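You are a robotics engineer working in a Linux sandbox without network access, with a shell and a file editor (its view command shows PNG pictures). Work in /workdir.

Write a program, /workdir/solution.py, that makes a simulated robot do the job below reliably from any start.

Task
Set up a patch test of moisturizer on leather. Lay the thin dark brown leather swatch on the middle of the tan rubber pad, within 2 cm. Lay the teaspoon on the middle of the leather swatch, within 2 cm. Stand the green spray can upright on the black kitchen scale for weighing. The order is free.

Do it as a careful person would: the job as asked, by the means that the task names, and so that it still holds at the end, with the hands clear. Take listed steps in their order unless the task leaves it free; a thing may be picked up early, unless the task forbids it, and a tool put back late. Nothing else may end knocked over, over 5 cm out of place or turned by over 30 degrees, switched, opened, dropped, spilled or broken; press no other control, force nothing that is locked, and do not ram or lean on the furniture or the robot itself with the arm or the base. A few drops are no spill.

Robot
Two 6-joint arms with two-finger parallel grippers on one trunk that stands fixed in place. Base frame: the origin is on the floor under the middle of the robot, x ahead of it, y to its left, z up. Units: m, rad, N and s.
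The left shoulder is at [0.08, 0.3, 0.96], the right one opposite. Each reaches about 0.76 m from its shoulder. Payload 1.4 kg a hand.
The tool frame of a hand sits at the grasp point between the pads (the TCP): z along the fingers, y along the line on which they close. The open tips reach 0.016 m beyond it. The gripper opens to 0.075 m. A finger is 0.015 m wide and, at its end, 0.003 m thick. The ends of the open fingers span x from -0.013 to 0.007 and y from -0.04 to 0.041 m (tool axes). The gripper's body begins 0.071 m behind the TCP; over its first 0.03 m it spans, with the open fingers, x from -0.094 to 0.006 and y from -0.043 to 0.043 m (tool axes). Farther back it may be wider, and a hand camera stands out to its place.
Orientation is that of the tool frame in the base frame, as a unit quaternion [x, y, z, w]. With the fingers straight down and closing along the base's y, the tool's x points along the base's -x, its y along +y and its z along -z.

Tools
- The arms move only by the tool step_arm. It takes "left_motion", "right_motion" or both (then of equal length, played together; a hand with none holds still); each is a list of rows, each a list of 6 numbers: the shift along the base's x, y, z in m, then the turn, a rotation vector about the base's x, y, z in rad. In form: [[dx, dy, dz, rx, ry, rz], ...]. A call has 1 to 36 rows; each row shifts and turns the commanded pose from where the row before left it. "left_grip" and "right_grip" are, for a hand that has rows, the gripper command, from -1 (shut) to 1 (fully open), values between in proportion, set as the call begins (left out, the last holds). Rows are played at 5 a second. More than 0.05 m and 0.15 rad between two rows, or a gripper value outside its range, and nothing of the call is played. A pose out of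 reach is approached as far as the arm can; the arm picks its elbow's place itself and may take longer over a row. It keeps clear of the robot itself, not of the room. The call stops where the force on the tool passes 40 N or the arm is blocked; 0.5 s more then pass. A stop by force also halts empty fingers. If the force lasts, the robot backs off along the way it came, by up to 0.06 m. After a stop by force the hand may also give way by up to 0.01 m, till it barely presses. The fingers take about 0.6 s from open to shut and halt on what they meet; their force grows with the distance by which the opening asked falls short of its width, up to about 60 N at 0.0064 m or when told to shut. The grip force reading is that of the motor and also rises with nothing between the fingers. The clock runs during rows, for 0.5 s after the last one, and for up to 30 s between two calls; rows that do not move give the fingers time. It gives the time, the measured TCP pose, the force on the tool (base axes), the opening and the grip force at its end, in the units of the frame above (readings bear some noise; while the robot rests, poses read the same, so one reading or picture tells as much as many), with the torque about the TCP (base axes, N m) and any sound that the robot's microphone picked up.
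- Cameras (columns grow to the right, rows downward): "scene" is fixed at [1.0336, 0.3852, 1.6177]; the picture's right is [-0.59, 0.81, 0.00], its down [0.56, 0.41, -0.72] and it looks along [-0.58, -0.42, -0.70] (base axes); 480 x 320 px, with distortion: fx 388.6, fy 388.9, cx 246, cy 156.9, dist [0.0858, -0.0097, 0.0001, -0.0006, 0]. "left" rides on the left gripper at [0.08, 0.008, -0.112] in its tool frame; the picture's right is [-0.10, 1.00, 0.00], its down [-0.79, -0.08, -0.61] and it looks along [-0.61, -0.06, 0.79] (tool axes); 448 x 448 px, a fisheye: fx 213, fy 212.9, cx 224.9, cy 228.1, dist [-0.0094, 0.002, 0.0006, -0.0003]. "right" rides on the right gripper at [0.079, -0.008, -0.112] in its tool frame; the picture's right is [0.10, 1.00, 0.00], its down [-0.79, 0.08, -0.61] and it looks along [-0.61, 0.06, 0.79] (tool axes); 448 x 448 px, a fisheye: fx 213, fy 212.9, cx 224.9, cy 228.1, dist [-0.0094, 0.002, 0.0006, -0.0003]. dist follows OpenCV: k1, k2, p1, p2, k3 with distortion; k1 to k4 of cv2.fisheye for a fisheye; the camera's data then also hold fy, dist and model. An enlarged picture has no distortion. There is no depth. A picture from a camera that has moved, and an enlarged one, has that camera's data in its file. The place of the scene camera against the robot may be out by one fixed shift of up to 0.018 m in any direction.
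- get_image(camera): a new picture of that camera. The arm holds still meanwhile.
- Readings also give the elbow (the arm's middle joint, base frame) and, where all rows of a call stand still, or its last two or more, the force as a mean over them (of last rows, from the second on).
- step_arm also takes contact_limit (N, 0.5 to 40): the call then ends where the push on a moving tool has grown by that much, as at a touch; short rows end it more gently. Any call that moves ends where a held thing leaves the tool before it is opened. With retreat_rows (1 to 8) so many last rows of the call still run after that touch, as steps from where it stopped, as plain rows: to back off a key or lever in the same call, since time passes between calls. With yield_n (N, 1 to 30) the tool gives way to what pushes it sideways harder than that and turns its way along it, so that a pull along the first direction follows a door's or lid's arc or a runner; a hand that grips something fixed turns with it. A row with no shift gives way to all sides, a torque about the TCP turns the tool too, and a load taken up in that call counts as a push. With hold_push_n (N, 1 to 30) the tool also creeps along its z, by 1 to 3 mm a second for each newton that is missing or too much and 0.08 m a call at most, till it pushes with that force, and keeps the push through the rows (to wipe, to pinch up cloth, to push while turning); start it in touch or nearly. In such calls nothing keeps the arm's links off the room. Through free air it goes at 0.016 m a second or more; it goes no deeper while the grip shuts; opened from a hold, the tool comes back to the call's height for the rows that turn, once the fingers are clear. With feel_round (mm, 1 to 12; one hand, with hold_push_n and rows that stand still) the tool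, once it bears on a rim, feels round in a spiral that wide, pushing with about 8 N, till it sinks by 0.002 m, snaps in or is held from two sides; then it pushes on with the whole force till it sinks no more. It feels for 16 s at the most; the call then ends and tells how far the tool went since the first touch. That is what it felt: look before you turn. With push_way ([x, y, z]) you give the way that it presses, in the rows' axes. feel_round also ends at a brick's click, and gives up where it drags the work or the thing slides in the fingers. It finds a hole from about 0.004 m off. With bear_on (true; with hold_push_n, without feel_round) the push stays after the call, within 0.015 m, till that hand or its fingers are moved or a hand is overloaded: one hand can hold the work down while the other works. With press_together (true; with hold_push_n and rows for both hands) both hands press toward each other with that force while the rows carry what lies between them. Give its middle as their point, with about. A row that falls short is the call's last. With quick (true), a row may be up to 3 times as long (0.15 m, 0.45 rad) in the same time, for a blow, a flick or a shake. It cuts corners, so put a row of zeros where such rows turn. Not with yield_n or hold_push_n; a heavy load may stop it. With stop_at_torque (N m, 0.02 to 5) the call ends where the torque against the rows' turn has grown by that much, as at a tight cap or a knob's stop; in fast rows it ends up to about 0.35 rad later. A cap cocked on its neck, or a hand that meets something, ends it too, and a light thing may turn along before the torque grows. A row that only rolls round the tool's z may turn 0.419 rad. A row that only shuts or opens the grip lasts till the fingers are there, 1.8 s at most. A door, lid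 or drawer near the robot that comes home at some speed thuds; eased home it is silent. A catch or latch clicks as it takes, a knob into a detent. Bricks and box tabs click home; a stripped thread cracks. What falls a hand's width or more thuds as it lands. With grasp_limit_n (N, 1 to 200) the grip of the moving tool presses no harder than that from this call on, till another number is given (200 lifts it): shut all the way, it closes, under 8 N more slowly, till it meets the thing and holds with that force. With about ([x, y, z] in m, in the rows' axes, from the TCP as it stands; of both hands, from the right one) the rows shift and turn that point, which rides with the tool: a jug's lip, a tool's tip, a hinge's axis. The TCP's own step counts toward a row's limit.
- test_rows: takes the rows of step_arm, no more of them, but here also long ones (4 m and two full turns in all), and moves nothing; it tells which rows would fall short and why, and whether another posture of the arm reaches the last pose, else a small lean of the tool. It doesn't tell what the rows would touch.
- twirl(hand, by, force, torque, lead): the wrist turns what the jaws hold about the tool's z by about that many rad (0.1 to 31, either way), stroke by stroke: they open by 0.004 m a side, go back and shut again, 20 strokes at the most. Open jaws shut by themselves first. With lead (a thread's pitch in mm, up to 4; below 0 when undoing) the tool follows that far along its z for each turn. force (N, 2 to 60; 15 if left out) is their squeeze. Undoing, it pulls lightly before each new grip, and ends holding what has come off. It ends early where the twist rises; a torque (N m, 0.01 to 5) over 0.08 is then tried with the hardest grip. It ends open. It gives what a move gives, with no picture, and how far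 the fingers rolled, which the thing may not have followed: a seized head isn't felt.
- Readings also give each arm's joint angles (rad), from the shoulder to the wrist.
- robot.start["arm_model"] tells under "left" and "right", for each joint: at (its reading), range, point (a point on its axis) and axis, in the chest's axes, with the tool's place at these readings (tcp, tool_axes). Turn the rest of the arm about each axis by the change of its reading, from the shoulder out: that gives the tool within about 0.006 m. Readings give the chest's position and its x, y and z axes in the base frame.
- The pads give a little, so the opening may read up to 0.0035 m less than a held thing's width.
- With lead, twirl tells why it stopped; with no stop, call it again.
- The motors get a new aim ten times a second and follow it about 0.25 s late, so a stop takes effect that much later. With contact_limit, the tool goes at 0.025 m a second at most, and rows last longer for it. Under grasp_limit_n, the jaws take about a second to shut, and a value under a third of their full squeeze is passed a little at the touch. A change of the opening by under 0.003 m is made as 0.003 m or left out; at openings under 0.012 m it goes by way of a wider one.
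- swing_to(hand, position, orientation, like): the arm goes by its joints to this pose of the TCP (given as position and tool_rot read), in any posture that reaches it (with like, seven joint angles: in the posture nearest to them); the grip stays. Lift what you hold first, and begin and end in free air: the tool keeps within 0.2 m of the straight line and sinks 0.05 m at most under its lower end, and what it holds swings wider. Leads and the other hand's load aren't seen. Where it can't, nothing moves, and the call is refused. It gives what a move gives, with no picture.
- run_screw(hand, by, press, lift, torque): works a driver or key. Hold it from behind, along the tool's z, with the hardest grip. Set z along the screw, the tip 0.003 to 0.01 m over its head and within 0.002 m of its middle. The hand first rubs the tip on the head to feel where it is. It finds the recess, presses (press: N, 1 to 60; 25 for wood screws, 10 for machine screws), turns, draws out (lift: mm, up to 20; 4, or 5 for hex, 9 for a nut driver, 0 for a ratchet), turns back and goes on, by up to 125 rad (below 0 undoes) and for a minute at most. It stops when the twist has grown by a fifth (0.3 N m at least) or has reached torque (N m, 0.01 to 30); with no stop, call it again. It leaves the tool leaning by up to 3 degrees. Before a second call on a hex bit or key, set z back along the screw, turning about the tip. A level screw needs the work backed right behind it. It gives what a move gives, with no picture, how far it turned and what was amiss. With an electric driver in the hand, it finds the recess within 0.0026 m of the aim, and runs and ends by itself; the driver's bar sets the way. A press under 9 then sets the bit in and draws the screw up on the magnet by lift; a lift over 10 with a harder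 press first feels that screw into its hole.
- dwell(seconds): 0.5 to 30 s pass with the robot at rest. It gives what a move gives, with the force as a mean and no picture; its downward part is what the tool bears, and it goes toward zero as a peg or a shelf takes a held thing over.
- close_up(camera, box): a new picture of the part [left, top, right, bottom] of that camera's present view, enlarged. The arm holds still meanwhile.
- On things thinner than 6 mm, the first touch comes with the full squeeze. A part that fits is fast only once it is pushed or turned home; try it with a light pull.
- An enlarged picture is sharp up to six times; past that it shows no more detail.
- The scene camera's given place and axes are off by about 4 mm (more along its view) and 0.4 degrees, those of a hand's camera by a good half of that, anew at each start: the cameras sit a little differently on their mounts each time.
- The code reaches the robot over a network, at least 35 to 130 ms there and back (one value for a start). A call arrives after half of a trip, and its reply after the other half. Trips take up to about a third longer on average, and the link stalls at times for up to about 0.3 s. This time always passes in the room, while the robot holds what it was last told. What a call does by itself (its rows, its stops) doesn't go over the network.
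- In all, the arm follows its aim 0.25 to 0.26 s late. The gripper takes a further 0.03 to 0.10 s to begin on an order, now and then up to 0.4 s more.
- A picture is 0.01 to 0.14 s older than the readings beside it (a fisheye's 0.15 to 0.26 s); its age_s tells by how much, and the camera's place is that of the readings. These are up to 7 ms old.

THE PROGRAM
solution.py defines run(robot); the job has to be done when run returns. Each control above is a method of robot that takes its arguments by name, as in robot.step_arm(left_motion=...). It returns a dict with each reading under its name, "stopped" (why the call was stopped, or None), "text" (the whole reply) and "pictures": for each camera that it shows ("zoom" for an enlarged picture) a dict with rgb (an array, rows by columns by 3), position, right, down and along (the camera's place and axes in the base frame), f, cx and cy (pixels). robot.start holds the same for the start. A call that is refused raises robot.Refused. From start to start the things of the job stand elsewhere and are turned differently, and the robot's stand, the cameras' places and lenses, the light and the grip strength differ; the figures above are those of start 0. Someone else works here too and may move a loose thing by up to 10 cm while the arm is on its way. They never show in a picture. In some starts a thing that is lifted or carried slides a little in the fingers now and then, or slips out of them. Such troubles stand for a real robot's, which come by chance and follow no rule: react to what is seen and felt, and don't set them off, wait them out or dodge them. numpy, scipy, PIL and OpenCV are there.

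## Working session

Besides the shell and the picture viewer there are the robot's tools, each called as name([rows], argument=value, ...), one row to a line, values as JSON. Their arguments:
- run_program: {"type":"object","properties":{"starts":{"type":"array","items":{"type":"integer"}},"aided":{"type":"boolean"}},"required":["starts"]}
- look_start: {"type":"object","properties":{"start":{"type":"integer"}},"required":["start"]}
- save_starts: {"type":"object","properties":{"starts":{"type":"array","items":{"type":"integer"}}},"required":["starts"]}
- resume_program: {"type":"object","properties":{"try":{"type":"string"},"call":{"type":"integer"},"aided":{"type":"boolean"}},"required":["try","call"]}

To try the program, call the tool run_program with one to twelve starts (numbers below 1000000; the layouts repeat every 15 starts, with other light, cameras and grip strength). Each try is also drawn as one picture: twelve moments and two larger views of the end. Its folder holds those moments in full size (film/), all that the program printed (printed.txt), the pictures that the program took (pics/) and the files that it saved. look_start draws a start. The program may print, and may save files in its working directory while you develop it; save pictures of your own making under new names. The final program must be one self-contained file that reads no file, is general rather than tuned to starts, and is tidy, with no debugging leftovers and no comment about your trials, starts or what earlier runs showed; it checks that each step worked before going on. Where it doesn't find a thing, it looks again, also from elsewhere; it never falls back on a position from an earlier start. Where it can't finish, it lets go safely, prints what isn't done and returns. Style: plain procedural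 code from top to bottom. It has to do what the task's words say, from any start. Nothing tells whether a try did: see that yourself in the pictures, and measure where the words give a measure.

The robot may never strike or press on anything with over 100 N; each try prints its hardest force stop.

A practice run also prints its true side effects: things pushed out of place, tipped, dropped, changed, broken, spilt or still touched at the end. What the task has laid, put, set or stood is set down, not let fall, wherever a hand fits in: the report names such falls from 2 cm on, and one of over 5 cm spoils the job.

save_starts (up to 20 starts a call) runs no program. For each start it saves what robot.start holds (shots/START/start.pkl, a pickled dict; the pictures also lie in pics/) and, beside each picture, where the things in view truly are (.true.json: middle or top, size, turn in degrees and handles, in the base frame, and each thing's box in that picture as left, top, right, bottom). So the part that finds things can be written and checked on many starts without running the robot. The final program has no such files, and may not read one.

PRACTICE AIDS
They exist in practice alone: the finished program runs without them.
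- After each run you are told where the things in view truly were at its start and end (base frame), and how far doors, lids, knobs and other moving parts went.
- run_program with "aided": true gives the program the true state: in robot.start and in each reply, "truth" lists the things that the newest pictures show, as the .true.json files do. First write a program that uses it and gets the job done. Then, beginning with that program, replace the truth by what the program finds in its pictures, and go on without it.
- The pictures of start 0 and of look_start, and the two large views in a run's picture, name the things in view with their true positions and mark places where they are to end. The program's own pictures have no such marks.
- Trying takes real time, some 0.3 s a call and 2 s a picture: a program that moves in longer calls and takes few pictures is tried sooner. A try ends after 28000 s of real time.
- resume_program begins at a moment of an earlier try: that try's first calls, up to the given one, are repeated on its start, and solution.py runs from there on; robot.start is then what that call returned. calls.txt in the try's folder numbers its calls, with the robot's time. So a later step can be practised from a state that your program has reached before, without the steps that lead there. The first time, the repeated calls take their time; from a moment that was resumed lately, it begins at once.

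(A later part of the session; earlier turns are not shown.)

```bash
cd /workdir && cat parts/30_arm.py parts/40_plan.py
```

```text
# ---------------------------------------------------------------- the arms

BASE = {"left": np.array([0.06, 0.3, 0.96]), "right": np.array([0.06, -0.3, 0.96])}
SHOULDER, UPPER_ARM, FOREARM, WRIST, ELBOW_BEND = 0.02, 0.264, 0.2522, 0.0738, 0.2395
WRIST_TO_TCP = np.array([0.044, 0.0, 0.167])
LOWEST = np.array([-2.5, -1.5, ELBOW_BEND + 0.1, -1.535, -1.535, -2.05])
HIGHEST = np.array([2.5, 2.05, 3.05, 1.535, 1.535, 2.05])
OPEN = 0.075
TIP = 0.016
WIDTH = {"swatch": (0.0006, 0.005), "can": (0.048, 0.056), "spoon": (0.0008, 0.012)}  # the opening on each, well held

# Balls (x, y, z, radius) that cover the gripper's body and the camera on its stalk, in tool axes.
HAND_BALLS = [(x, y, -0.085, 0.022) for x in (-0.012, -0.044, -0.076) for y in (-0.026, 0, 0.026)] + [
    (-0.044, 0, -0.13, 0.035), (-0.044, 0, -0.167, 0.035), (0.005, 0, -0.118, 0.01), (0.03, 0, -0.118, 0.01),
    (0.055, 0, -0.118, 0.01), (0.083, 0, -0.117, 0.018)]

reading = {}  # the robot's latest readings
bias = {}  # for each hand: the shift and the turn from its pose as read to its pose as seen
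world = {}  # the pose at which each thing was last seen
table = {}  # where its near edge is
load = {}  # for a hand that holds a thing: its kind and its pose in tool axes
fallen = set()  # things that have slipped out and have not been set down since


class Setback(Exception):
    """A step did not go as planned, and has to be begun again."""


def tool(hand):
    shift, twist = bias[hand]
    return (np.array(reading[hand + "_position"]) + shift,
            twist @ Rotation.from_quat(reading[hand + "_tool_rot"]).as_matrix())


def gap(hand):
    return reading[hand + "_finger_gap"]


def hangs_by_neck(hand):
    return hand in load and load[hand][0] == "can" and gap(hand) < WIDTH["can"][0]


def joints(hand, pose):
    """The six joint angles for a tool pose; None where it is too far away."""
    axes = bias[hand][1].T @ pose[1]
    wrist = pose[0] - bias[hand][0] - axes @ WRIST_TO_TCP - BASE[hand]
    swing = heading(wrist)
    flat = turn(-swing * UP) @ axes
    pitch = np.arctan2(-flat[2, 2], flat[0, 2])
    out = np.hypot(wrist[0], wrist[1]) - SHOULDER - WRIST * np.cos(pitch)
    up = wrist[2] + WRIST * np.sin(pitch)
    cosine = (out ** 2 + up ** 2 - UPPER_ARM ** 2 - FOREARM ** 2) / (2 * UPPER_ARM * FOREARM)
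    if abs(cosine) > 1:
        return None
    fold = np.arccos(cosine)
    lean = np.arctan2(out, up) - np.arctan2(FOREARM * np.sin(fold), UPPER_ARM + FOREARM * cosine)
    return np.array([swing, lean, fold + ELBOW_BEND, np.pi / 2 + pitch - lean - fold - ELBOW_BEND,
                     np.arcsin(np.clip(flat[1, 2], -1, 1)), np.arctan2(flat[1, 0], flat[1, 1])])


def posture(hand, q):
    """The tool pose for joint angles, and balls (x, y, z, radius) that cover the arm up to the wrist."""
    swing = turn(q[0] * UP)
    shoulder = BASE[hand] + bias[hand][0] + swing @ [SHOULDER, 0, 0]
    elbow = shoulder + swing @ turn([0, q[1], 0]) @ UP * UPPER_ARM
    knuckle = elbow + swing @ turn([0, q[1] + q[2] - ELBOW_BEND, 0]) @ UP * FOREARM
    link = swing @ turn([0, q[1] + q[2] + q[3], 0])
    wrist = knuckle + link @ UP * WRIST
    axes = link @ turn([-q[4], 0, 0]) @ turn(q[5] * UP)
    points = [*np.linspace(shoulder, elbow, 5)[2:], *np.linspace(elbow, knuckle, 6)[1:], wrist - 0.06 * link[:, 0]]
    return (wrist + axes @ WRIST_TO_TCP, bias[hand][1] @ axes), np.c_[points, np.full(len(points), 0.04)]


def arm_balls(hand, q, opening, held=None):
    """Balls that cover an arm, its hand and what it holds."""
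    pose, arm = posture(hand, q)
    balls = HAND_BALLS + [(x, side * (opening / 2 + y), z, radius) for side in (1, -1) for x, y, z, radius in
                          [(-0.002, 0, 0.011, 0.006), (-0.006, 0.002, -0.012, 0.009),
                           (-0.012, 0.006, -0.035, 0.013), (-0.022, 0.008, -0.056, 0.016)]]
    if held:
        cover = {"can": [(0, 0, z, CAN_RADIUS) for z in (0.026, 0.07, 0.115, 0.16, 0.2)],
                 "swatch": [(x, y, 0, 0.004) for x in np.linspace(-0.07, 0.07, 7) for y in np.linspace(-0.056, 0.056, 6)],
                 "spoon": [(x, 0, 0.012, 0.012) for x in (-0.06, -0.03, 0.03, 0.06)]}[held[0]]
        balls = balls + [(*(held[1][0] + held[1][1] @ ball[:3]), ball[3]) for ball in cover]
    balls = np.array(balls)
    return np.vstack([arm, np.c_[balls[:, :3] @ pose[1].T + pose[0], balls[:, 3]]])


def obstacles(hand, without=()):
    """Upright blocks to keep clear of. Rows: x, y, yaw, half length, half width, rounding, bottom, top."""
    wall = min([-0.62] + [pose[0][1] - 0.1 for pose in world.values()])
    blocks = [(0, wall - 1, 0, 3, 1, 0, 0, 3), (-0.05, 0, 0, 0, 0, 0.06, 0, 3), (-1.25, 0, 0, 1, 3, 0, 0, 3)]
    if "table" not in without:
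        blocks.append((0, 0, 0, 3, 3, 0, 0, TABLE))
    sizes = {"pad": (0.075, 0.1, 0, 0.012), "scale": (0.085, 0.11, 0, 0.018), "swatch": (0.074, 0.06, 0, 0.003),
             "spoon": (0.06, 0, 0.015, 0.014), "pot": (0, 0, 0.037, 0.095), "can": (0, 0, CAN_RADIUS, 0.225)}
    for kind, (place, axes) in world.items():
        if kind in without:
            continue
        if kind == "can" and lying((place, axes)):
            blocks.append((*(place + 0.11 * axes[:, 2])[:2], heading(axes[:, 2]), 0.09, 0, CAN_RADIUS, 0, place[2] + CAN_RADIUS))
        else:
            blocks.append((*place[:2], heading(axes[:, 0]), *sizes[kind][:3], place[2], place[2] + sizes[kind][3]))
    other = "left" if hand == "right" else "right"
    blocks += [(x, y, 0, 0, 0, r, z - r, z + r) for x, y, z, r in arm_balls(other, present_joints(other), OPEN)]
    return np.array(blocks, float)


def present_joints(hand):
    q = reading[hand + "_joint angles"]
    found = joints(hand, tool(hand))
    return found if found is not None else np.array([heading(tool(hand)[0] - BASE[hand]), q[1], q[3], q[4], 0, 0])


def clearance(balls, blocks):
    dx, dy = balls[:, 0, None] - blocks[:, 0], balls[:, 1, None] - blocks[:, 1]
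    cos, sin = np.cos(blocks[:, 2]), np.sin(blocks[:, 2])
    aside = np.hypot(np.maximum(np.abs(dx * cos + dy * sin) - blocks[:, 3], 0),
                     np.maximum(np.abs(dy * cos - dx * sin) - blocks[:, 4], 0)) - blocks[:, 5]
    over = np.maximum(blocks[:, 6] - balls[:, 2, None], balls[:, 2, None] - blocks[:, 7])
    distance = np.hypot(np.maximum(aside, 0), np.maximum(over, 0)) + np.minimum(np.maximum(aside, over), 0)
    return float((distance - balls[:, 3, None]).min())


def slack(q):
    """How much farther the arm could stretch."""
    return (UPPER_ARM + FOREARM) * (1 - np.cos((q[2] - ELBOW_BEND) / 2))


def room(hand, poses, blocks, opening, held=None):
    """The least room at these tool poses, to obstacles and to the arm's limits; below 0 where one fails."""
    angles = [joints(hand, pose) for pose in poses]
    if any(q is None for q in angles):
        return -1.0
    spare = min(min(0.15 * np.minimum(q - LOWEST, HIGHEST - q).min(), 4 * slack(q)) for q in angles)
    return spare if spare < 0 else min(spare, *(clearance(arm_balls(hand, q, opening, held), blocks) for q in angles))


def play(robot, hand, poses, opening=None, still=1, **options):
    """Lead the tool through poses, as far as it can reach them."""
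    poses = [tool(hand)] + list(poses)
    rows = [[*map(float, b[0] - a[0]), *map(float, turn_between(a[1], b[1]))] for a, b in zip(poses, poses[1:])]
    rows += [[0.0] * 6] * still
    if opening is not None:
        options[hand + "_grip"] = float(2 * opening / OPEN - 1)
    for first in range(0, len(rows), 36):
        before = gap(hand)
        reading.update(robot.step_arm(**{hand + "_motion": rows[first:first + 36]}, **options))
        if hand in load and gap(hand) < WIDTH[load[hand][0]][0] / 2:
            kind, in_hand = load.pop(hand)
            world[kind] = join(tool(hand), in_hand)
            fallen.add(kind)
            raise Setback(f"the {kind} has slipped out of the {hand} hand")
        if hangs_by_neck(hand) and gap(hand) < before - 0.002:
            raise Setback("the can has slid down in the fingers")
        if reading["stopped"]:
            raise Setback(f"the {hand} arm was stopped: {reading['stopped']}")
        if "out of reach" in reading["text"]:
            return


def straight(start, end, step):
    twist = turn_between(start[1], end[1])
    count = int(max(np.linalg.norm(end[0] - start[0]) / step, np.linalg.norm(twist) / min(5 * step, 0.12))) + 1
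    return [(start[0] + (end[0] - start[0]) * t, turn(twist * t) @ start[1]) for t in np.arange(1, count + 1) / count]


def move(robot, hand, pose, step=0.015, within=0.003, opening=None):
    """Go straight to a pose, and make up for what the soft joints fall short."""
    for _ in range(3):
        play(robot, hand, straight(tool(hand), pose, step), opening)
        if np.linalg.norm(tool(hand)[0] - pose[0]) < within:
            return
    if np.linalg.norm(tool(hand)[0] - pose[0]) > 0.015 + within:
        raise Setback(f"the {hand} arm does not get where it should")


def way(*stops):
    """Joint angles from each stop to the next."""
    return np.vstack([np.linspace(a, b, int(np.abs(b - a).max() / 0.04) + 2)[1:] for a, b in zip(stops, stops[1:])])


def route(hand, goal, opening):
    """Joint angles along a short, low way to the goal that keeps clear of everything known."""
    start, held = present_joints(hand), load.get(hand)
    blocks = obstacles(hand, held[:1] if held else ())
    ends = [clearance(arm_balls(hand, q, opening, held), blocks) for q in (start, goal)]

    def shortfall(path, enough=0.035):
        """How far the way comes nearer to things than it should; at its ends it may be as near as they are."""
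        steps = np.arange(len(path))
        wanted = np.minimum(enough, np.minimum(ends[0] + 0.002 * steps, ends[1] + 0.002 * steps[::-1]) - 0.004)
        return max(need - clearance(arm_balls(hand, q, opening, held), blocks) for q, need in zip(path, wanted))

    def cost(path):
        return len(path) + (200 * max(posture(hand, q)[0][0][2] for q in path[::3]) if held else 0)

    def allowed(q):
        return np.clip(q, LOWEST + [0.05, 0.05, 0.4, 0.05, 0.05, 0.05], HIGHEST - 0.05)

    drawn_back = [np.array([0, -a, b, a - b + c, 0, 0]) for a, b, c in [
        (0, 0, 0), (0.08, 0.05, 0), (0.2, 0, 0), (0.2, 0.25, 0), (0.3, 0.4, 0), (0.5, 0.3, 0), (0.6, 0.8, 0),
        (0.9, 0.8, 0), (0.4, 0, -0.4)]]
    rng = np.random.default_rng(0)
    detours = [way(start, allowed(start + a), allowed(goal + b), goal) for a, b in itertools.product(drawn_back, repeat=2)]
    detours += [way(start, *(allowed(start + t * (goal - start) + rng.normal(size=6) * [0.3, 0.4, 0.4, 0.4, 0.2, 0])
                             for t in stops), goal) for stops in [(0.5,), (0.2, 0.8)] * 60]
    best = (shortfall(way(start, goal)), way(start, goal))
    for path in sorted(detours, key=cost) if best[0] > 0 else []:
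        best = min(best, (shortfall(path), path), key=lambda pair: pair[0])
        if best[0] <= 0:
            break
    if shortfall(best[1], 0.01) > 0:
        raise Setback(f"no clear way for the {hand} arm")
    return best[1]


def travel(robot, hand, pose, opening=None, within=0.006):
    """Go to a pose through free air."""
    goal, step = joints(hand, pose), 0.02 if hand in load else 0.04
    if goal is None:
        raise Setback(f"out of the {hand} arm's reach")
    for _ in range(3):
        poses = [tool(hand)]
        path = [posture(hand, q)[0] for q in route(hand, goal, max(gap(hand), opening or 0))]
        for here, ahead in zip(path, path[1:] + [None]):
            if (ahead is None or np.linalg.norm(ahead[0] - poses[-1][0]) > step
                    or np.linalg.norm(turn_between(poses[-1][1], ahead[1])) > 0.11):
                poses += straight(poses[-1], here, step)
        play(robot, hand, poses[1:], opening)
        short = np.linalg.norm(tool(hand)[0] - pose[0])
        if short < within:
            return
        if short < 0.04:
            return move(robot, hand, pose, within=within)
    raise Setback(f"the {hand} arm does not get where it should")

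# ---------------------------------------------------------------- choosing grips

SWATCH_DIP, SWATCH_LETGO_DIP = 14 * DEG, 24 * DEG
CAN_GRIP_HEIGHT = 0.118
ARCH = np.array([-0.004, 0, 0.009])  # where the spoon's handle is pinched


def best_of(options, what):
    """The option with the highest worth, from (room, liking, option); room counts up to 0.025."""
    options = [(min(spare, 0.025) + liking, option) for spare, liking, option in options if spare > 0.002]
    if not options:
        raise Setback(f"no way to {what}")
    return max(options, key=lambda pair: pair[0])


def outside(kind, places):
    """How far places lie beyond a flat thing's outline, as seen from above; below 0 within it."""
    sides = ConvexHull(SHAPE[kind][:, :2]).equations
    return ((np.asarray(places) - world[kind][0]) @ world[kind][1][:, :2] @ sides[:, :2].T + sides[:, 2]).max(-1)


def overlap(kind, pose, other):
    """How far a thing at this pose reaches over another."""
    points = SHAPE[kind] @ pose[1].T + pose[0]
    return -outside(other, np.linspace(points[:, None], points, 6)).min()


def run_to(kind, start, direction, limit, beyond):
    """How far it is along a line until one is this far beyond a thing's outline, or back within that."""
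    steps = np.arange(0, limit, 0.001)
    out = outside(kind, start + steps[:, None] * direction) > beyond
    return min(steps[out != out[0]], default=limit)


def awkward(hand, pose):
    """A small cost for a wrist that is bent sideways and for an arm that is nearly straight."""
    q = joints(hand, pose)
    return 0.0 if q is None else 0.005 * abs(q[4]) + 0.3 * max(0.04 - slack(q), 0)


def yaws_toward(hand, place, step=10):
    return heading(place - BASE[hand]) + np.arange(-60, 61, step) * DEG


def swatch_laid(in_hand, yaw):
    """The held swatch's pose on the pad's middle, with the fingers toward yaw."""
    return at_height(world["pad"][0], PAD_TOP), turn((yaw - heading(in_hand[1][2])) * UP)


def swatch_laying(in_hand, yaw):
    """Tool poses that lay the held swatch on the pad's middle: far edge down, near edge down, fingers out."""
    laid, ahead = swatch_laid(in_hand, yaw), level(yaw)
    flat = join(laid, inverse(in_hand))
    hinge = np.cross(UP, ahead)
    far = laid[0] + ahead * (SHAPE["swatch"] @ laid[1].T @ ahead).max()
    dip = turn(SWATCH_DIP * hinge)
    leaning = (far + dip @ (flat[0] - far), dip @ flat[1])
    axes = pointing(yaw, SWATCH_LETGO_DIP, np.sign(flat[1][2, 1]) * np.pi / 2)
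    low = (at_height(flat[0] - 0.004 * ahead, PAD_TOP + 0.022), axes)
    return leaning, low, moved(low, -0.05 * ahead)


def plan_swatch_laying(hand, in_hand):
    """The worth of the best way to lay the held swatch, and the fingers' yaw for it."""
    blocks, options = obstacles(hand, ("swatch", "pad")), []
    for yaw in yaws_toward(hand, world["pad"][0]):
        leaning, low, out = swatch_laying(in_hand, yaw)
        spare = min(room(hand, [moved(leaning, 0.02 * UP), moved(leaning, 0.07 * UP)], blocks, 0, ("swatch", in_hand)),
                    room(hand, [moved(pose, 0.01 * UP) for pose in (low, out)] + [moved(out, 0.1 * UP)], blocks, 0.02))
        askew = abs(swatch_laid(in_hand, yaw)[1][:, 0] @ world["pad"][1][:, 0])
        options.append((spare, -awkward(hand, leaning) - 0.003 * askew, yaw))
    return best_of(options, "lay the swatch on the pad")


def plan_swatch_grip():
    """The hand and the tool pose, in the swatch's frame, to take it by its faces where it overhangs."""
    swatch, options = world["swatch"], []
    for hand in BASE:
        blocks = obstacles(hand, ("swatch", "pot"))
        for roll in (np.pi / 2, -np.pi / 2):
            grips = []
            for yaw, aside in itertools.product(yaws_toward(hand, swatch[0]), (-0.03, 0, 0.03)):
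                ahead = swatch[1].T @ level(yaw)
                tip = aside * np.cross(UP, ahead) - np.sqrt(0.056 ** 2 - aside ** 2) * ahead
                place = swatch[0] + swatch[1] @ tip
                depth = run_to("swatch", place, -level(yaw), 0.1, 0)
                if depth < 0.022 or outside("swatch", place) > -0.016:
                    continue
                grip = (tip - (TIP + max(depth - 0.032, 0)) * ahead + 0.001 * UP, pointing(heading(ahead), 0, roll))
                pose = join(swatch, grip)
                spare = min(room(hand, [pose, backed(pose, 0.06), backed(pose, 0, 0.05)], blocks, 0.06),
                            room(hand, [backed(pose, 0.06, 0.05)], blocks, 0) - 0.005)
                grips.append((spare, -awkward(hand, pose) + 0.3 * min(depth, 0.03) - 0.05 * abs(aside), grip))
            try:
                worth, grip = best_of(grips, "grip the swatch")
                options.append((1, worth + plan_swatch_laying(hand, inverse(grip))[0], (hand, grip)))
            except Setback:
                continue
    return best_of(options, "take the swatch to the pad")[1]


def swatch_strokes(goal):
    """Ways for a fingertip to slide the lying swatch toward a goal: (what it gains, where it lands, its stroke).

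    It pushes square on a rear edge, on the pad or up to the pad, or else drags on top, where it slips part of the way.
    """
    middle, axes = world["swatch"]
    offset, length = at_height(goal - middle, 0), apart(goal, middle)
    strokes = [(min(0.15 * length, 0.006), middle - 0.025 * offset / length + 0.002 * UP, offset * min(1.8, 0.07 / length))]
    for quarter, aside in itertools.product(range(4), (0, 0.015, -0.015)):
        ahead = level(heading(axes[:, 0]) + quarter * np.pi / 2)
        edge = middle + aside * np.cross(UP, ahead) - SHAPE["swatch"][:, quarter % 2].max() * ahead
        need = np.clip(offset @ ahead, 0, 0.09)
        if outside("pad", edge - 0.011 * ahead) < -0.002:
            start, stroke = at_height(edge - 0.011 * ahead, PAD_TOP), need + 0.006
        elif outside("pad", edge) > 0.008:
            need = run_to("pad", edge, ahead, need, 0.004)
            start, stroke = at_height(edge - 0.024 * ahead, TABLE), need + 0.017
        else:
            continue
        if need > 0.004:
            strokes.append((length - apart(offset, need * ahead) - 0.1 * abs(aside), start, stroke * ahead))
    return strokes


def plan_swatch_slide(goal):
    """The hand, the tool pose at which its shut fingertips land, and their stroke, to slide the swatch."""
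    options = []
    for (gain, start, stroke), hand in itertools.product(swatch_strokes(goal), BASE):
        blocks = obstacles(hand, ("swatch", "pad", "table"))
        for pitch, yaw in itertools.product(np.arange(45, 91, 7.5) * DEG, yaws_toward(hand, start, 20)):
            axes = pointing(yaw, pitch)
            pose = (start - TIP * axes[:, 2], axes)
            path = [moved(pose, t * stroke) for t in (0, 0.33, 0.67, 1)]
            spare = room(hand, path + [backed(pose, 0.03, 0.03), moved(path[-1], 0.03 * UP)], blocks, 0)
            options.append((spare, 2 * gain + 0.03 * pitch - awkward(hand, pose), (hand, pose, stroke)))
    return best_of(options, "slide the swatch")[1]


def scale_pan():
    """The middle of the weighing pan. The scale's display is at its -y end."""
    return join(world["scale"], (np.array([0, 0.018, 0.018]), np.eye(3)))[0]


def on_pan(place, within):
    return np.abs((place - scale_pan()) @ world["scale"][1])[:2].max() < within


def over_scale(hand, pose):
    """Where a can is held before it is stood at this tool pose: higher, and nearer to the shoulder."""
    return moved(pose, 0.04 * UP - 0.02 * level(heading(pose[0] - BASE[hand])))


def plan_can_standing(hand, in_hand, start, doubt=0.0):
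    """The worth of the best way to stand the held can on the scale from a tool pose, and the can's pose there.

    The scale may be nearer than it seems by doubt.
    """
    blocks, options, start = obstacles(hand, ("can", "scale")), [], joints(hand, start)
    for dx, dy in itertools.product(np.arange(-0.048 - doubt, 0.041, 0.008), (-0.032, -0.016, 0, 0.016, 0.032)):
        foot = scale_pan() + world["scale"][1] @ [dx, dy, 0]
        for yaw in heading(foot - BASE[hand]) + np.arange(-30, 31, 7.5) * DEG:
            stood = (foot, turn((yaw - heading(in_hand[1][2])) * UP))
            pose = join(stood, inverse(in_hand))
            spare = room(hand, [pose, over_scale(hand, pose), backed(pose, 0.06, 0.02)], blocks, OPEN)
            options.append((spare, -awkward(hand, pose) - 9 * np.hypot(dx, dy) ** 2, stood))
    options = sorted((o for o in options if o[0] > 0), key=lambda o: -min(o[0], 0.025) - o[1])[:25]
    for k, (spare, liking, stood) in enumerate(options):
        path = way(start, joints(hand, over_scale(hand, join(stood, inverse(in_hand))))) if start is not None else []
        blocked = any(clearance(arm_balls(hand, q, 0.05, ("can", in_hand)), blocks) < 0 for q in path[::2])
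        options[k] = (spare, liking - 0.012 * blocked, stood)
    return best_of(options, "stand the can on the scale")


def plan_can_rest(hand, in_hand):
    """The held can's pose on the nearest clear place, on the table or on the scale."""
    can, options = join(tool(hand), in_hand), []
    blocks = {TABLE: obstacles(hand, ("can", "table")), SCALE_TOP: obstacles(hand, ("can", "table", "scale"))}
    for dx, dy in itertools.product(np.arange(-0.09, 0.091, 0.01), repeat=2):
        foot = can[0] + [dx, dy, 0]
        z = SCALE_TOP if on_pan(foot, 0.04) else TABLE
        stood = (at_height(foot, z), turn(np.cross(can[1][:, 2], UP)) @ can[1])
        pose = join(stood, inverse(in_hand))
        if foot[0] > min(world["can"][0][0], world["pad"][0][0]) - 0.03:
            spare = room(hand, [pose, moved(pose, 0.03 * UP)], blocks[z], OPEN, ("can", in_hand))
            options.append((spare - 0.006, -np.hypot(dx, dy), stood))
    return best_of(options, "put the can down")[1]


def can_nearing(hand, pose, back):
    """A tool pose drawn back from a grip on the can: level where it stands, and less steep where it lies."""
    if pose[1][2, 2] > -0.5:
        return moved(pose, -back * level(heading(pose[1][:, 2])))
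    rise = 10 * back * max(-pose[1][2, 2] - 0.7, 0) * np.cross(level(heading(pose[0] - BASE[hand])), UP)
    return backed((pose[0], turn(rise) @ pose[1]), back)


def can_grips(hand, can, pitch, blocks, height=CAN_GRIP_HEIGHT, roll=0.0):
    """Options (room, liking, tool pose in the can's frame) to grip a can; pitch is how the fingers dip toward its foot."""
    options = []
    for yaw in (-0.22, 0, 0.22) if lying(can) else yaws_toward(hand, can[0]) - heading(can[1][:, 0]):
        grip = backed((height * UP, pointing(yaw, pitch, roll)), 0.004 * lying(can))
        pose = join(can, grip)
        path = [can_nearing(hand, pose, back) for back in (0, 0.05, 0.1)] + [moved(pose, 0.04 * UP)]
        options.append((room(hand, path, blocks, OPEN), -awkward(hand, pose), grip))
    return options


def plan_can_grip():
    """The hand and the tool pose, in the can's frame, to take it round its body so that it can be stood."""
    can, options = world["can"], []
    for hand, pitch in itertools.product(BASE, np.array([0, 4, 8, 12, 16]) * DEG):
        try:
            blocks = obstacles(hand, ("can", "table") if lying(can) else ("can",))
            worth, grip = best_of(can_grips(hand, can, pitch, blocks), "grip the can")
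            lifted = moved(join(can, grip), 0.04 * UP)
            options.append((1, worth + plan_can_standing(hand, inverse(grip), lifted, 0.024)[0], (hand, grip)))
        except Setback:
            continue
    return best_of(options, "take the can to the scale")[1]


def plan_can_relay(hand, in_hand):
    """The worth of the best place to lay the held can so that it can be taken from straight above, and its pose there."""
    blocks, options = obstacles(hand, ("can", "table")), []
    for dx, dy, yaw in itertools.product((0.05, 0.08, 0.11, 0.14), np.arange(-0.15, 0.16, 0.05), np.arange(-120, 121, 15) * DEG):
        can = lying_can(np.array([table["edge"] + dx, BASE[hand][1] + dy, TABLE]), yaw)
        pose = join(can, inverse(in_hand))
        spare = room(hand, [pose, moved(pose, 0.04 * UP), backed(pose, 0.05)], blocks, OPEN, ("can", in_hand))
        if spare > 0:
            spare = min(spare, max(option[0] for option in can_grips(hand, can, 4 * DEG, blocks)))
            options.append((spare, 0.05 * dx - 0.01 * apart(can[0], world["can"][0]) - awkward(hand, pose), can))
    return best_of(options, "lay the can within easy reach")


def plan_can_fetch():
    """The hand and the tool pose, in the can's frame, to take a lying can in a way that only serves to move it."""
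    options = []
    styles = [(-52, 0.035, 0), (-45, 0.06, 0), (-30, 0.07, 0), (-15, 0.07, 0), (0, 0.07, 0)]
    styles += [(pitch, CAN_GRIP_HEIGHT, np.pi) for pitch in (0, 15, 30, 45)]
    for hand, (pitch, height, roll) in itertools.product(BASE, styles):
        try:
            grips = can_grips(hand, world["can"], pitch * DEG, obstacles(hand, ("can", "table")), height, roll)
            worth, grip = best_of(grips, "grip the can")
            options.append((1, worth + plan_can_relay(hand, inverse(grip))[0] + 0.1 * height, (hand, grip)))
        except Setback:
            continue
    return best_of(options, "take up the lying can")[1]


def spoon_laying(in_hand, axes):
    """The tool pose, with these axes, at which the held spoon lies on the middle of the swatch."""
    return world["swatch"][0] + 0.002 * UP - axes @ in_hand[0], axes


def plan_spoon_laying(hand, in_hand, axes, tilts=(0,)):
    """The worth of the best way to turn the tool's axes to lay the spoon, and the axes then."""
    blocks, options = obstacles(hand, ("spoon", "swatch", "pad", "table")), []
    along = axes @ in_hand[1][:, 0]
    hinge = np.cross(UP, level(heading(along)))
    for yaw, tilt in itertools.product(np.arange(0, 360, 10) * DEG, tilts):
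        pose = spoon_laying(in_hand, turn(yaw * UP) @ turn((np.arcsin(along[2]) + tilt) * hinge) @ axes)
        spare = room(hand, [pose, moved(pose, 0.035 * UP), backed(pose, 0.03, 0.04)], blocks, 0.03, ("spoon", in_hand))
        across = abs(np.sin(heading(along) + yaw - heading(world["swatch"][1][:, 0])))
        options.append((spare, -awkward(hand, pose) - 0.012 * max(across - 0.5, 0) - 0.4 * abs(tilt), pose[1]))
    return best_of(options, "lay the spoon on the swatch")


def plan_spoon_grip():
    """The hand and the tool pose, in the spoon's frame, to pinch the arch of its handle."""
    spoon, options = world["spoon"], []
    for hand, pitch, yaw, roll in itertools.product(BASE, np.arange(45, 91, 5) * DEG, (0, np.pi), (0, np.pi)):
        axes = pointing(yaw, pitch, roll)
        grip = (at_height(ARCH, 0.002) - TIP * axes[:, 2], axes)
        pose = join(spoon, grip)
        spare = room(hand, [pose, moved(pose, 0.04 * UP), backed(pose, 0.03, 0.04)],
                     obstacles(hand, ("spoon", "swatch", "pad", "table")), 0.04)
        try:
            if spare > 0:
                liking = plan_spoon_laying(hand, inverse(grip), pose[1])[0] - awkward(hand, pose)
                options.append((spare, liking - 0.01 * abs(pitch - 70 * DEG), (hand, grip)))
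        except Setback:
            continue
    return best_of(options, "take the spoon to the swatch")[1]
```

```bash
cd /workdir && cat parts/50_find.py
```

```text
# ---------------------------------------------------------------- finding things

# The share of a thing's outline that has to be seen, and the share at which no other place is tried.
ENOUGH = {"pad": 0.45, "scale": 0.45, "swatch": 0.45, "can": 0.55, "spoon": 0.45}
SURE = {"pad": 0.65, "scale": 0.65, "swatch": 0.8, "can": 0.72, "spoon": 0.8}
FLAT = ("swatch", "pad", "scale")
NEARBY = (0.008, 0.008, 0.008, 0, 0, 0.06)
HAND_ERROR = np.array([0.013, 0.013, 0.008, 0.04, 0.04, 0.04])
latest = {}  # each camera's latest whole picture, as it came
missed = []  # places where a hand's camera did not find the spoon that the scene camera saw


def placed(camera, picture):
    """A hand's picture with the camera where the tool is taken to be."""
    if camera == "scene":
        return picture
    twist, place = bias[camera][1], np.array(reading[camera + "_position"])
    return dict(picture, position=tool(camera)[0] + twist @ (picture["position"] - place),
                **{axis: twist @ picture[axis] for axis in ("right", "down", "along")})


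def look(robot, camera, white=None):
    reply = robot.get_image(camera=camera)
    latest[camera] = develop(placed(camera, reply["pictures"][camera]), white)
    return latest[camera]


def close_view(robot, camera, kind, pose, margin=0.03):
    """An enlarged picture of a thing; None where that place is out of the camera's sight."""
    whole = latest[camera]
    pixels = project(whole, SHAPE[kind] @ pose[1].T + pose[0])
    if in_picture(whole, pixels).mean() < 0.4:
        return None
    if camera != "scene":
        return whole
    border = margin * whole["f"] / np.linalg.norm(pose[0] - whole["position"])
    corners = np.clip([pixels.min(0) - border, pixels.max(0) + border], 0, whole["rgb"].shape[1::-1])
    reply = robot.close_up(camera=camera, box=[int(v) for v in corners.ravel()])
    return develop(reply["pictures"]["zoom"], whole["white"])


def ground_under(place, kinds):
    """The height of the table, or of the first of these flat things that lies at a place."""
    for kind in kinds:
        if kind in world and world[kind][0][2] < TABLE + 0.03 and outside(kind, place) < 0:
            return world[kind][0][2] + SHAPE[kind][:, 2].max()
    return TABLE


def surface(kind, pose):
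    """The height of a resting thing's own origin; the mean of both levels where the swatch lies across an edge."""
    if kind == "can":
        middle = pose[0] + 0.09 * lying(pose) * pose[1][:, 2]
        return ground_under(middle, FLAT) + CAN_RADIUS * lying(pose)
    if kind != "swatch":
        return TABLE
    if pose[0][2] > TABLE + 0.055:
        return POT_TOP
    z = ground_under(pose[0], FLAT[1:])
    return z + 0.008 * (z == TABLE and "pad" in world and overlap(kind, pose, "pad") > 0.003)


def spoon_resting(pose, eye):
    """The spoon's pose with the end of its handle and its bowl each slid onto the ground, along lines from an eye."""
    feet = []
    for x in (-0.058, 0.046):
        foot = pose[0] + x * pose[1][:, 0]
        slid = [foot + (foot - eye) * (z - foot[2]) / (foot - eye)[2] for z in (PAD_TOP, TABLE)]
        z = ground_under(np.mean(slid, 0), FLAT)
        feet.append(foot + (foot - eye) * (z - foot[2]) / (foot - eye)[2])
    along = (feet[1] - feet[0]) / np.linalg.norm(feet[1] - feet[0])
    return np.mean(feet, 0) + 0.006 * along, turn(np.cross(pose[1][:, 0], along)) @ pose[1]


def settled(kind, pose):
    """The pose in which a thing would come to rest from this one."""
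    if kind == "can" and lying(pose):
        axes = pointing(heading(pose[1][:, 2]), 0)
    else:
        axes = turn(heading(pose[1][:, 0]) * UP)
    if kind == "spoon":
        return spoon_resting((pose[0], axes), pose[0] + 10 * UP)
    return at_height(pose[0], surface(kind, (pose[0], axes))), axes


def resting(view, kind, pose):
    """A fitted pose slid along the line of sight onto what the thing rests on."""
    if kind == "spoon":
        return spoon_resting(pose, view["position"])
    ray = pose[0] + pose[1] @ SHAPE[kind].mean(0) - view["position"]
    return moved(pose, ray * (surface(kind, pose) - pose[0][2]) / ray[2])


def face_scale(view, pose):
    """The scale's pose turned so that its display is at the -y end."""
    strip = np.array([[(x, y, 0.018) for x in np.linspace(-0.025, 0.025, 15) for y in (-0.09, -0.085, -0.08)]])
    poses = [pose, (pose[0], turn(np.pi * UP) @ pose[1])]
    tones = [sample(view["tone"], project(view, strip @ axes.T + place))[0] for place, axes in poses]
    return poses[int(np.argmax([np.mean(tone[:, 0] - 4 * tone[:, 1]) for tone in tones]))]


def fit_either_way(view, kind, guess, spread):
    """As fit, but where a thing's two ends may be mistaken for each other, it is also tried turned round."""
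    found = [fit(view, kind, guess, spread)]
    if kind in ("swatch", "spoon") or kind == "can" and lying(guess):
        place, axes = found[0][0]
        found.append(fit(view, kind, (place + 0.21 * (kind == "can") * axes[:, 2], turn(np.pi * UP) @ axes), spread))
    return max(found, key=lambda pair: pair[1])


def measure(robot, camera, kind, guess):
    """A resting thing's pose from a close view near the guess, and the share of its outline seen."""
    view = close_view(robot, camera, kind, guess)
    if view is None:
        return guess, 0.0
    spread = NEARBY if camera == "scene" else (0.006, 0.006, 0.001, 0, 0, 0.06)
    if kind == "spoon":
        guess, spread = resting(view, kind, guess), np.add(spread, (0, 0, 0, 0.12, 0.12, 0))
    pose, share = fit_either_way(view, kind, guess, spread)
    pose = resting(view, kind, pose)
    if kind == "spoon" and share < SURE[kind] and sum(apart(pose[0], place) < 0.015 for place in missed) > 1:
        share = 0.0
    return face_scale(view, pose) if kind == "scale" else pose, share


def spoon_guesses(robot, camera):
    """Rough poses of the spoon: from round where it last was, from the whole picture, and from enlarged parts of that."""
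    last = [world["spoon"][0]] if "spoon" in world else []
    parts = [world["pad"][0]] if "pad" in world else []
    parts += [np.array([table["edge"] + x, y, TABLE]) for x in (0.08, 0.24) for y in (0.3, 0.5, 0.1, -0.1)]
    for place in last + [None] + parts if camera == "scene" else [None]:
        view = latest[camera] if place is None else close_view(robot, camera, "pad", (place, np.eye(3)), 0.04)
        found = candidates(view, "spoon", TABLE + 0.004, table["edge"], 5 if place is None else 2) if view else []
        yield from (pose for score, pose in found if score > max(0.3 * found[0][0], 0.03))


def guesses(view, kind):
    """Rough poses of a thing from a whole picture, the likeliest first."""
    found = candidates(view, kind, PAD_TOP if kind == "swatch" else TABLE, table["edge"], 2)
    if kind == "swatch":
        found += candidates(view, kind, POT_TOP, table["edge"], 2)
    if kind == "can":
        found += candidates(view, kind, TABLE, table["edge"], 3, upright=True)
    ranked = []
    for score, pose in found:
        if score > 0.25 * max(pair[0] for pair in found):
            upright = kind == "can" and not lying(pose)
            pose, share = fit(view, kind, pose, (0.025, 0.025, 0.005, 0, 0, 0) if upright else (0.007, 0.007, 0.005, 0, 0, 0.06))
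            ranked.append((score ** 0.5 * share + (upright or pose[0][2] > TABLE + 0.055), pose))
    return [pose for worth, pose in sorted(ranked, key=lambda pair: -pair[0])]


def find(robot, camera, kind):
    """A thing's pose by a camera's latest picture: where it last was, else anywhere. None where it is not seen."""
    pose, share = measure(robot, camera, kind, settled(kind, world[kind])) if kind in world else (None, 0.0)
    if share >= SURE[kind]:
        return pose
    to_beat = max(share + 0.1, 0.62 if kind == "spoon" else 0)
    for guess in spoon_guesses(robot, camera) if kind == "spoon" else guesses(latest[camera], kind):
        other = measure(robot, camera, kind, guess)
        if apart(other[0][0], guess[0]) > 0.015:
            other = measure(robot, camera, kind, other[0])
        if other[1] > to_beat:
            pose, share = other
            to_beat = share
        if share >= SURE[kind]:
            break
    return pose if share >= ENOUGH[kind] else None


def note(kind, pose):
    world[kind] = pose
    if kind == "swatch" and pose[0][2] > TABLE + 0.055:
        world["pot"] = (at_height(pose[0], TABLE), np.eye(3))


def survey(robot):
    """Note where the scene camera sees the things that no hand holds. Gives those that it does not see."""
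    view, unseen = look(robot, "scene"), []
    table.setdefault("edge", table_edge(view))
    for kind in SHAPE:
        if kind not in [held[0] for held in load.values()]:
            pose = find(robot, "scene", kind)
            if pose is None:
                unseen.append(kind)
            else:
                note(kind, pose)
    return unseen


def confirm(robot, kind):
    """Raise a setback where a thing is seen to have left its place."""
    pose, share = measure(robot, "scene", kind, world[kind])
    if share < SURE[kind]:
        look(robot, "scene")
        pose = find(robot, "scene", kind)
    if pose is not None and apart(pose[0], world[kind][0]) > 0.008:
        note(kind, pose)
        raise Setback(f"the {kind} has been moved")


def correct_hand(hand, change):
    """The hand's camera sees the things moved by this change: the tool is truly moved the other way."""
    now = tool(hand)
    true = join(inverse(change), now)
    bias[hand] = (bias[hand][0] + true[0] - now[0], true[1] @ now[1].T @ bias[hand][1])


def landmarks(view, hand, without=None):
    held = load[hand][0] if hand in load else None
    return {kind: pose for kind, pose in world.items() if kind in SHAPE and kind not in (held, without)
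            and in_picture(view, project(view, SHAPE[kind] @ pose[1].T + pose[0])).mean() > 0.3}


def orient_hand(robot, hand, without=None):
    """Correct where the tool is taken to be, by whatever known things its camera sees."""
    view = look(robot, hand)
    things = landmarks(view, hand, without)
    if things:
        change, shares = fit_together(view, things, view["position"], HAND_ERROR)
        if max(shares.values()) > 0.5:
            correct_hand(hand, change)


def locate_hand(robot, hand, kind, loose=1.0):
    """Correct where the tool is taken to be: by all that its camera sees, then by the thing that it is to work on.

    Later looks from closer by are less loose. They show little of the table, and the hand shades the thing.
    """
    view = look(robot, hand, latest[hand]["white"] if loose < 1 else None)
    things = landmarks(view, hand)
    if kind not in things:
        raise Setback(f"the {kind} is out of the {hand} hand's sight")
    change, shares = fit_together(view, things, view["position"], loose * HAND_ERROR)
    seen, share = fit(view, kind, join(change, world[kind]), (0.003, 0.003, 0.002, 0.004, 0.004, 0.01))
    if max(share, shares[kind]) < (0.3 if kind == "swatch" else ENOUGH[kind]) * (1 + loose) / 2:
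        if kind == "spoon":
            missed.append(world[kind][0])
        raise Setback(f"the {hand} hand does not see the {kind} where it should be")
    correct_hand(hand, join(seen, inverse(world[kind])))


def between_fingers(hand, seen_from):
    """How far along the tool's y the latest picture, taken at that tool pose, shows the middle between the fingers."""
    view, shifts = latest[hand], np.linspace(-0.005, 0.005, 41)

    def brightness(y):
        points = np.array([[(-0.005, y + shift, z) for z in np.linspace(-0.008, 0.012, 12)] for shift in shifts])
        return sample(view["tone"], project(view, points @ seen_from[1].T + seen_from[0]))[..., 0].mean(1)

    steps = [brightness(side * (gap(hand) / 2 - 0.001)) - brightness(side * (gap(hand) / 2 + 0.001)) for side in (1, -1)]
    edges = [shifts[step.argmax()] for step in steps if step.max() > 0.2]
    return np.mean(edges) if len(edges) == 2 and np.ptp(edges) < 0.003 else 0.0


def see_load(robot, hand, camera, spread):
    """Measure how the held thing sits in the hand."""
    kind, in_hand = load[hand]
    guess = join(tool(hand), in_hand)
    view = close_view(robot, camera, kind, guess, 0.04) if camera == "scene" else look(robot, hand)
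    if view is not None:
        change, shares = fit_together(view, {kind: guess}, tool(hand)[0], spread)
        if shares[kind] >= ENOUGH[kind]:
            load[hand] = (kind, join(inverse(tool(hand)), join(change, guess)))


def hidden(hand, q):
    """The share of the work area that an arm in this posture hides from the scene camera."""
    eye, balls = latest["scene"]["position"], arm_balls(hand, q, OPEN)
    rays = grid(TABLE, 0.04)[5:18, 5:31].reshape(-1, 3) - eye
    rays /= np.linalg.norm(rays, axis=1, keepdims=True)
    beside = np.linalg.norm(np.cross(rays[:, None], balls[:, :3] - eye), axis=-1) - balls[:, 3]
    return (beside.min(1) < 0.01).mean()


def folded(hand, swing):
    """Joint angles with the hand drawn in and high, turned outward by swing."""
    return np.array([swing if hand == "left" else -swing, -0.35, 1.75, 1.2, 0, 0])


def park(robot, hand):
    """Fold an arm away, where it hides least."""
    blocks = obstacles(hand)
    goal = min((folded(hand, swing) for swing in (0.2, 0.5, 0.8, 1.1, 1.4, -0.2)),
               key=lambda q: hidden(hand, q) + 0.01 * abs(q[0]) + (clearance(arm_balls(hand, q, OPEN), blocks) < 0.05))
    if np.abs(present_joints(hand) - goal).max() > 0.15:
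        travel(robot, hand, posture(hand, goal)[0], within=0.03)
    bias[hand] = (bias[hand][0], np.eye(3))


def lookouts(kind):
    """Hands and tool poses from which to look for a thing."""
    if kind != "spoon":
        return [(hand, posture(hand, folded(hand, swing))[0]) for swing in (-0.5, 0.0, 0.5) for hand in BASE]
    poses, places = [], [world[kind][0]] if kind in world else []
    for place in places + [np.array([table["edge"] + x, y, TABLE]) for y in (0.3, 0.5, 0.1, -0.1) for x in (0.08, 0.22)]:
        hand = min(BASE, key=lambda h: apart(BASE[h], place))
        yaw = heading(place - BASE[hand])
        views = [(at_height(place - 0.04 * level(yaw), TABLE + 0.13), pointing(yaw, pitch * DEG)) for pitch in (60, 50, 40)]
        poses += [(hand, pose) for pose in views if room(hand, [pose], obstacles(hand), OPEN) > 0.015][:1]
    return poses


def search(robot, kind):
    """Look for a thing from several places with the hands' cameras. Tells whether it was found."""
    for hand, lookout in lookouts(kind):
        try:
            travel(robot, hand, lookout, opening=OPEN, within=0.03)
        except Setback:
            continue
        orient_hand(robot, hand, kind)
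        look(robot, hand)
        pose = find(robot, hand, kind)
        if pose is not None:
            note(kind, pose)
        park(robot, hand)
        if pose is not None:
            return True
    return False
```

```bash
cd /workdir && cat parts/60_steps.py
```

```text
# ---------------------------------------------------------------- the steps

def grip(robot, hand, kind, force=200):
    play(robot, hand, [], opening=0, still=7, grasp_limit_n=force)
    if not WIDTH[kind][0] < gap(hand) < WIDTH[kind][1]:
        raise Setback(f"the {hand} hand has missed the {kind}")
    load[hand] = (kind, join(inverse(tool(hand)), world[kind]))


def lower(robot, hand, pose, beyond=0.02):
    """Go down to a pose in small steps, or up to so far beyond it, until the tool or its load is felt to rest."""
    start, heights = tool(hand)[0] - pose[0], []
    for _ in range(45):
        now = tool(hand)
        height = now[0][2] - pose[0][2]
        heights.append(height)
        stalled = sum(before - height < 0.003 for before in heights[:-1])
        if stalled >= (3 if height < 0.008 else 8):
            return
        if height < -beyond:
            break
        step = 0.008 if height > 0.025 else 0.004
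        aim = pose[0] + start * np.clip((height - step - 0.008) / max(start[2] - 0.008, 0.001), 0, 1)
        play(robot, hand, [moved(now, at_height(aim - now[0], 0) * (0.7 if height > 0.004 else 0) - step * UP)])
    raise Setback(f"the {hand} hand feels nothing to rest on")


def withdraw(robot, hand):
    """Take an empty hand away from what it worked on."""
    for back in (0.065, 0.045, 0.025):
        pose = backed(tool(hand), back, 0.02)
        if room(hand, [pose], obstacles(hand, SHAPE), gap(hand)) > 0.005:
            return move(robot, hand, pose, step=0.012, within=0.02)


def let_go(robot, hand, opening):
    kind, in_hand = load.pop(hand)
    world[kind] = join(tool(hand), in_hand)
    fallen.discard(kind)
    play(robot, hand, [], opening=opening, still=3)
    withdraw(robot, hand)


def take_swatch(robot, hand, hold):
    pose = join(world["swatch"], hold)
    travel(robot, hand, backed(pose, 0.06, 0.05), opening=0)
    confirm(robot, "swatch")
    locate_hand(robot, hand, "swatch")
    move(robot, hand, backed(pose, 0.05), opening=0.06)
    confirm(robot, "swatch")
    move(robot, hand, pose, step=0.01, within=0.002)
    confirm(robot, "swatch")
    grip(robot, hand, "swatch")


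def lay_swatch(robot, hand):
    yaw = plan_swatch_laying(hand, load[hand][1])[1]
    travel(robot, hand, moved(swatch_laying(load[hand][1], yaw)[0], 0.045 * UP))
    confirm(robot, "pad")
    locate_hand(robot, hand, "pad")
    for height in (0.015, 0):
        see_load(robot, hand, "scene", (0.01, 0.01, 0.001, 0.02, 0.02, 0.1))
        leaning, low, out = swatch_laying(load[hand][1], yaw)
        move(robot, hand, moved(leaning, height * UP), step=0.008)
        confirm(robot, "pad")
    world["swatch"] = swatch_laid(load.pop(hand)[1], yaw)
    move(robot, hand, low, step=0.005, within=0.006, opening=0.024)
    move(robot, hand, out, step=0.008, within=0.012)
    move(robot, hand, moved(out, 0.06 * UP), within=0.02)


def slide_swatch(robot, goal):
    """Slide the lying swatch toward a goal with the fingertips."""
    hand, pose, stroke = plan_swatch_slide(goal)
    travel(robot, hand, backed(pose, 0.03, 0.03), opening=0)
    locate_hand(robot, hand, "swatch")
    move(robot, hand, moved(pose, 0.022 * UP), step=0.008, within=0.005)
    landing = pose[0] + TIP * pose[1][:, 2]
    if landing[2] < TABLE + 0.001 and outside("pad", world["swatch"][0]) < -0.005:
        move(robot, hand, moved(pose, 0.007 * UP), step=0.008, within=0.003)
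    else:
        lower(robot, hand, pose)
    if abs(tool(hand)[0][2] - pose[0][2] - 0.003) < 0.009:
        if outside("swatch", landing) < 0:
            play(robot, hand, straight(tool(hand), moved(tool(hand), -0.025 * UP), 0.01))
        start, asked = tool(hand)[0], np.zeros(3)
        for _ in range(10):
            rest = at_height(pose[0] + stroke - tool(hand)[0], 0)
            if rest @ stroke < 0.003 * np.linalg.norm(stroke) or apart(asked, tool(hand)[0] - start) > 0.07:
                break
            rest *= min(0.8, 0.03 / np.linalg.norm(rest))
            play(robot, hand, straight(tool(hand), moved(tool(hand), rest), 0.006))
            asked += rest
        # The arm is sprung by as much as it trails; that is taken back before the fingers lift.
        play(robot, hand, straight(tool(hand), moved(tool(hand), at_height(tool(hand)[0] - start - asked, 0)), 0.015))
    move(robot, hand, moved(tool(hand), 0.035 * UP), within=0.015)


def take_can(robot, hand, hold):
    pose = join(world["can"], hold)
    travel(robot, hand, moved(can_nearing(hand, pose, 0.1), (0 if lying(world["can"]) else 0.02) * UP), opening=OPEN)
    locate_hand(robot, hand, "can")
    move(robot, hand, can_nearing(hand, pose, 0.055))
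    locate_hand(robot, hand, "can", 0.4)
    move(robot, hand, can_nearing(hand, pose, 0.045))
    move(robot, hand, pose, step=0.01)
    locate_hand(robot, hand, "can", 0.2)
    if apart(tool(hand)[0], pose[0]) > 0.004:
        move(robot, hand, pose, step=0.01)
    grip(robot, hand, "can")


def rest_can(robot, hand):
    """Stand a can that has slid down in the fingers on the nearest clear place."""
    axes = load[hand][1][1]
    load[hand] = ("can", (-np.interp(gap(hand), (0.03, 0.04, 0.051), (0.21, 0.177, 0.125)) * axes[:, 2], axes))
    see_load(robot, hand, hand, (0.008, 0.008, 0.012, 0.15, 0.15, 0))
    see_load(robot, hand, "scene", (0.006, 0.006, 0.003, 0.06, 0.06, 0))
    pose = join(plan_can_rest(hand, load[hand][1]), inverse(load[hand][1]))
    if apart(pose[0], tool(hand)[0]) > 0.02:
        move(robot, hand, moved(tool(hand), 0.025 * UP), step=0.008, within=0.01)
        move(robot, hand, (at_height(pose[0], max(pose[0][2] + 0.02, tool(hand)[0][2])), pose[1]), step=0.008, within=0.01)
    play(robot, hand, straight(tool(hand), (at_height(pose[0], tool(hand)[0][2]), pose[1]), 0.008))
    lower(robot, hand, pose, 0.05)
    let_go(robot, hand, OPEN)


def relay_can(robot, hand):
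    pose = join(plan_can_relay(hand, load[hand][1])[1], inverse(load[hand][1]))
    travel(robot, hand, moved(pose, 0.04 * UP), within=0.012)
    lower(robot, hand, pose, 0.04)
    let_go(robot, hand, OPEN)


def stand_can(robot, hand):
    stood = plan_can_standing(hand, load[hand][1], tool(hand))[1]
    travel(robot, hand, over_scale(hand, join(stood, inverse(load[hand][1]))), within=0.02)
    confirm(robot, "scale")
    see_load(robot, hand, hand, (0.004, 0.004, 0.01, 0.06, 0.06, 0))
    see_load(robot, hand, "scene", (0.006, 0.006, 0.002, 0.02, 0.02, 0))
    pose = join(stood, inverse(load[hand][1]))
    if room(hand, [pose], obstacles(hand, ("can", "scale")), OPEN) < 0:
        raise Setback("the can has shifted in the fingers")
    play(robot, hand, straight(tool(hand), (tool(hand)[0], pose[1]), 0.008))
    lower(robot, hand, pose)
    confirm(robot, "scale")
    let_go(robot, hand, OPEN)


def take_spoon(robot, hand, hold):
    pose = join(world["spoon"], hold)
    travel(robot, hand, backed(pose, 0.03, 0.03), opening=0.045)
    locate_hand(robot, hand, "spoon")
    across, aim = pose[1][:, 1], pose
    # The handle rolls if one finger meets it early, and the fingertips stick once they touch down.
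    for attempt in range(3):
        move(robot, hand, moved(aim, 0.022 * UP), step=0.008, within=0.005, opening=0.028)
        seen_from = tool(hand)
        locate_hand(robot, hand, "spoon", 0.4)
        aim = moved(pose, -between_fingers(hand, seen_from) * across)
        lower(robot, hand, aim)
        play(robot, hand, [moved(tool(hand), 0.008 * UP)])
        locate_hand(robot, hand, "spoon", 0.2)
        if abs((tool(hand)[0] - aim[0]) @ across) < 0.0017 + 0.0005 * attempt:
            break
    grip(robot, hand, "spoon", 25)


def lay_spoon(robot, hand):
    see_load(robot, hand, hand, (0.004, 0.004, 0.002, 0.06, 0.06, 0.06))
    axes = plan_spoon_laying(hand, load[hand][1], tool(hand)[1], np.arange(-8, 9, 4) * DEG)[1]
    travel(robot, hand, moved(spoon_laying(load[hand][1], axes), 0.035 * UP))
    locate_hand(robot, hand, "swatch")
    see_load(robot, hand, hand, (0.004, 0.004, 0.002, 0.06, 0.06, 0.06))
    lower(robot, hand, spoon_laying(load[hand][1], axes))
    let_go(robot, hand, 0.024)


def carry(robot, hand, put):
    """Lift the held thing and put it in its place. Where that fails again and again, put it back."""
    taken = tool(hand)
    for attempt in range(7):
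        try:
            if hangs_by_neck(hand):
                return rest_can(robot, hand)
            move(robot, hand, moved(tool(hand), (0.02 if attempt else 0.04) * UP), within=0.03 if attempt else 0.008)
            if attempt > 1:
                travel(robot, hand, moved(taken, 0.04 * UP), within=0.02)
            if attempt > 4:
                lower(robot, hand, taken)
                return let_go(robot, hand, min(gap(hand) + 0.04, OPEN))
            if attempt:
                survey(robot)
            return put(robot, hand)
        except (Setback, robot.Refused) as trouble:
            if hand not in load:
                raise
            print(trouble)


def bring(robot, plan, take, put):
    """Take a thing and put it in its place. The hand ends empty, whatever happens."""
    hand, hold = plan
    try:
        take(robot, hand, hold)
        carry(robot, hand, put)
    except (Setback, robot.Refused) as trouble:
        print(trouble)
        play(robot, hand, [], opening=min(gap(hand) + 0.024, OPEN), still=3)
        withdraw(robot, hand)
        bias[hand] = (np.zeros(3), np.eye(3))
    if hand in load:
        try:
            lower(robot, hand, moved(tool(hand), (TABLE - join(tool(hand), load[hand][1])[0][2]) * UP), 0.06)
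        finally:
            let_go(robot, hand, min(gap(hand) + 0.04, OPEN))


def do_job(robot, kind):
    if kind == "spoon":
        bring(robot, plan_spoon_grip(), take_spoon, lay_spoon)
    elif kind == "can":
        try:
            plan, put = plan_can_grip(), stand_can
        except Setback:
            if not lying(world["can"]):
                raise
            plan, put = plan_can_fetch(), relay_can
        bring(robot, plan, take_can, put)
    elif world["swatch"][0][2] > TABLE + 0.055:
        bring(robot, plan_swatch_grip(), take_swatch, lay_swatch)
    else:
        slide_swatch(robot, world["pad"][0])


PLACE = {"swatch": "pad", "can": "scale", "spoon": "swatch"}


def in_place(kind):
    if kind in fallen and kind != "swatch":
        return False
    if kind == "can":
        return not lying(world["can"]) and on_pan(world["can"][0], 0.058)
    return apart(world[kind][0], world[PLACE[kind]][0]) < 0.014 and world[kind][0][2] < TABLE + 0.03


def run(robot):
    reading.update(robot.start)
    latest["scene"] = robot.start["pictures"]["scene"]
    bias.update({hand: (np.zeros(3), np.eye(3)) for hand in BASE})
    left, tries, misses = list(PLACE), dict.fromkeys(PLACE, 0), dict.fromkeys(SHAPE, 0)
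    for _ in range(28):
        try:
            for hand in BASE:
                if tool(hand)[0][2] < 0.97:
                    move(robot, hand, (at_height(tool(hand)[0], 1.0), tool(hand)[1]), step=0.03, within=0.02)
                park(robot, hand)
            unseen = [kind for kind in survey(robot) if misses[kind] > 1 or not search(robot, kind)]
            for kind in unseen:
                misses[kind] += 1
            seen = [kind for kind in PLACE if kind not in unseen and PLACE[kind] not in unseen]
            left = [kind for kind in PLACE if kind not in seen or not in_place(kind)]
            ready = [kind for kind in left if kind in seen and tries[kind] < 10 and PLACE[kind] not in left]
            if not ready and all(misses[kind] > 1 for kind in unseen):
                break
            if ready:
                tries[ready[0]] += 1
                do_job(robot, ready[0])
        except (Setback, robot.Refused) as trouble:
            print(trouble)
    if left:
        print("Not done:", ", ".join(f"the {kind} on the {PLACE[kind]}" for kind in left))
```

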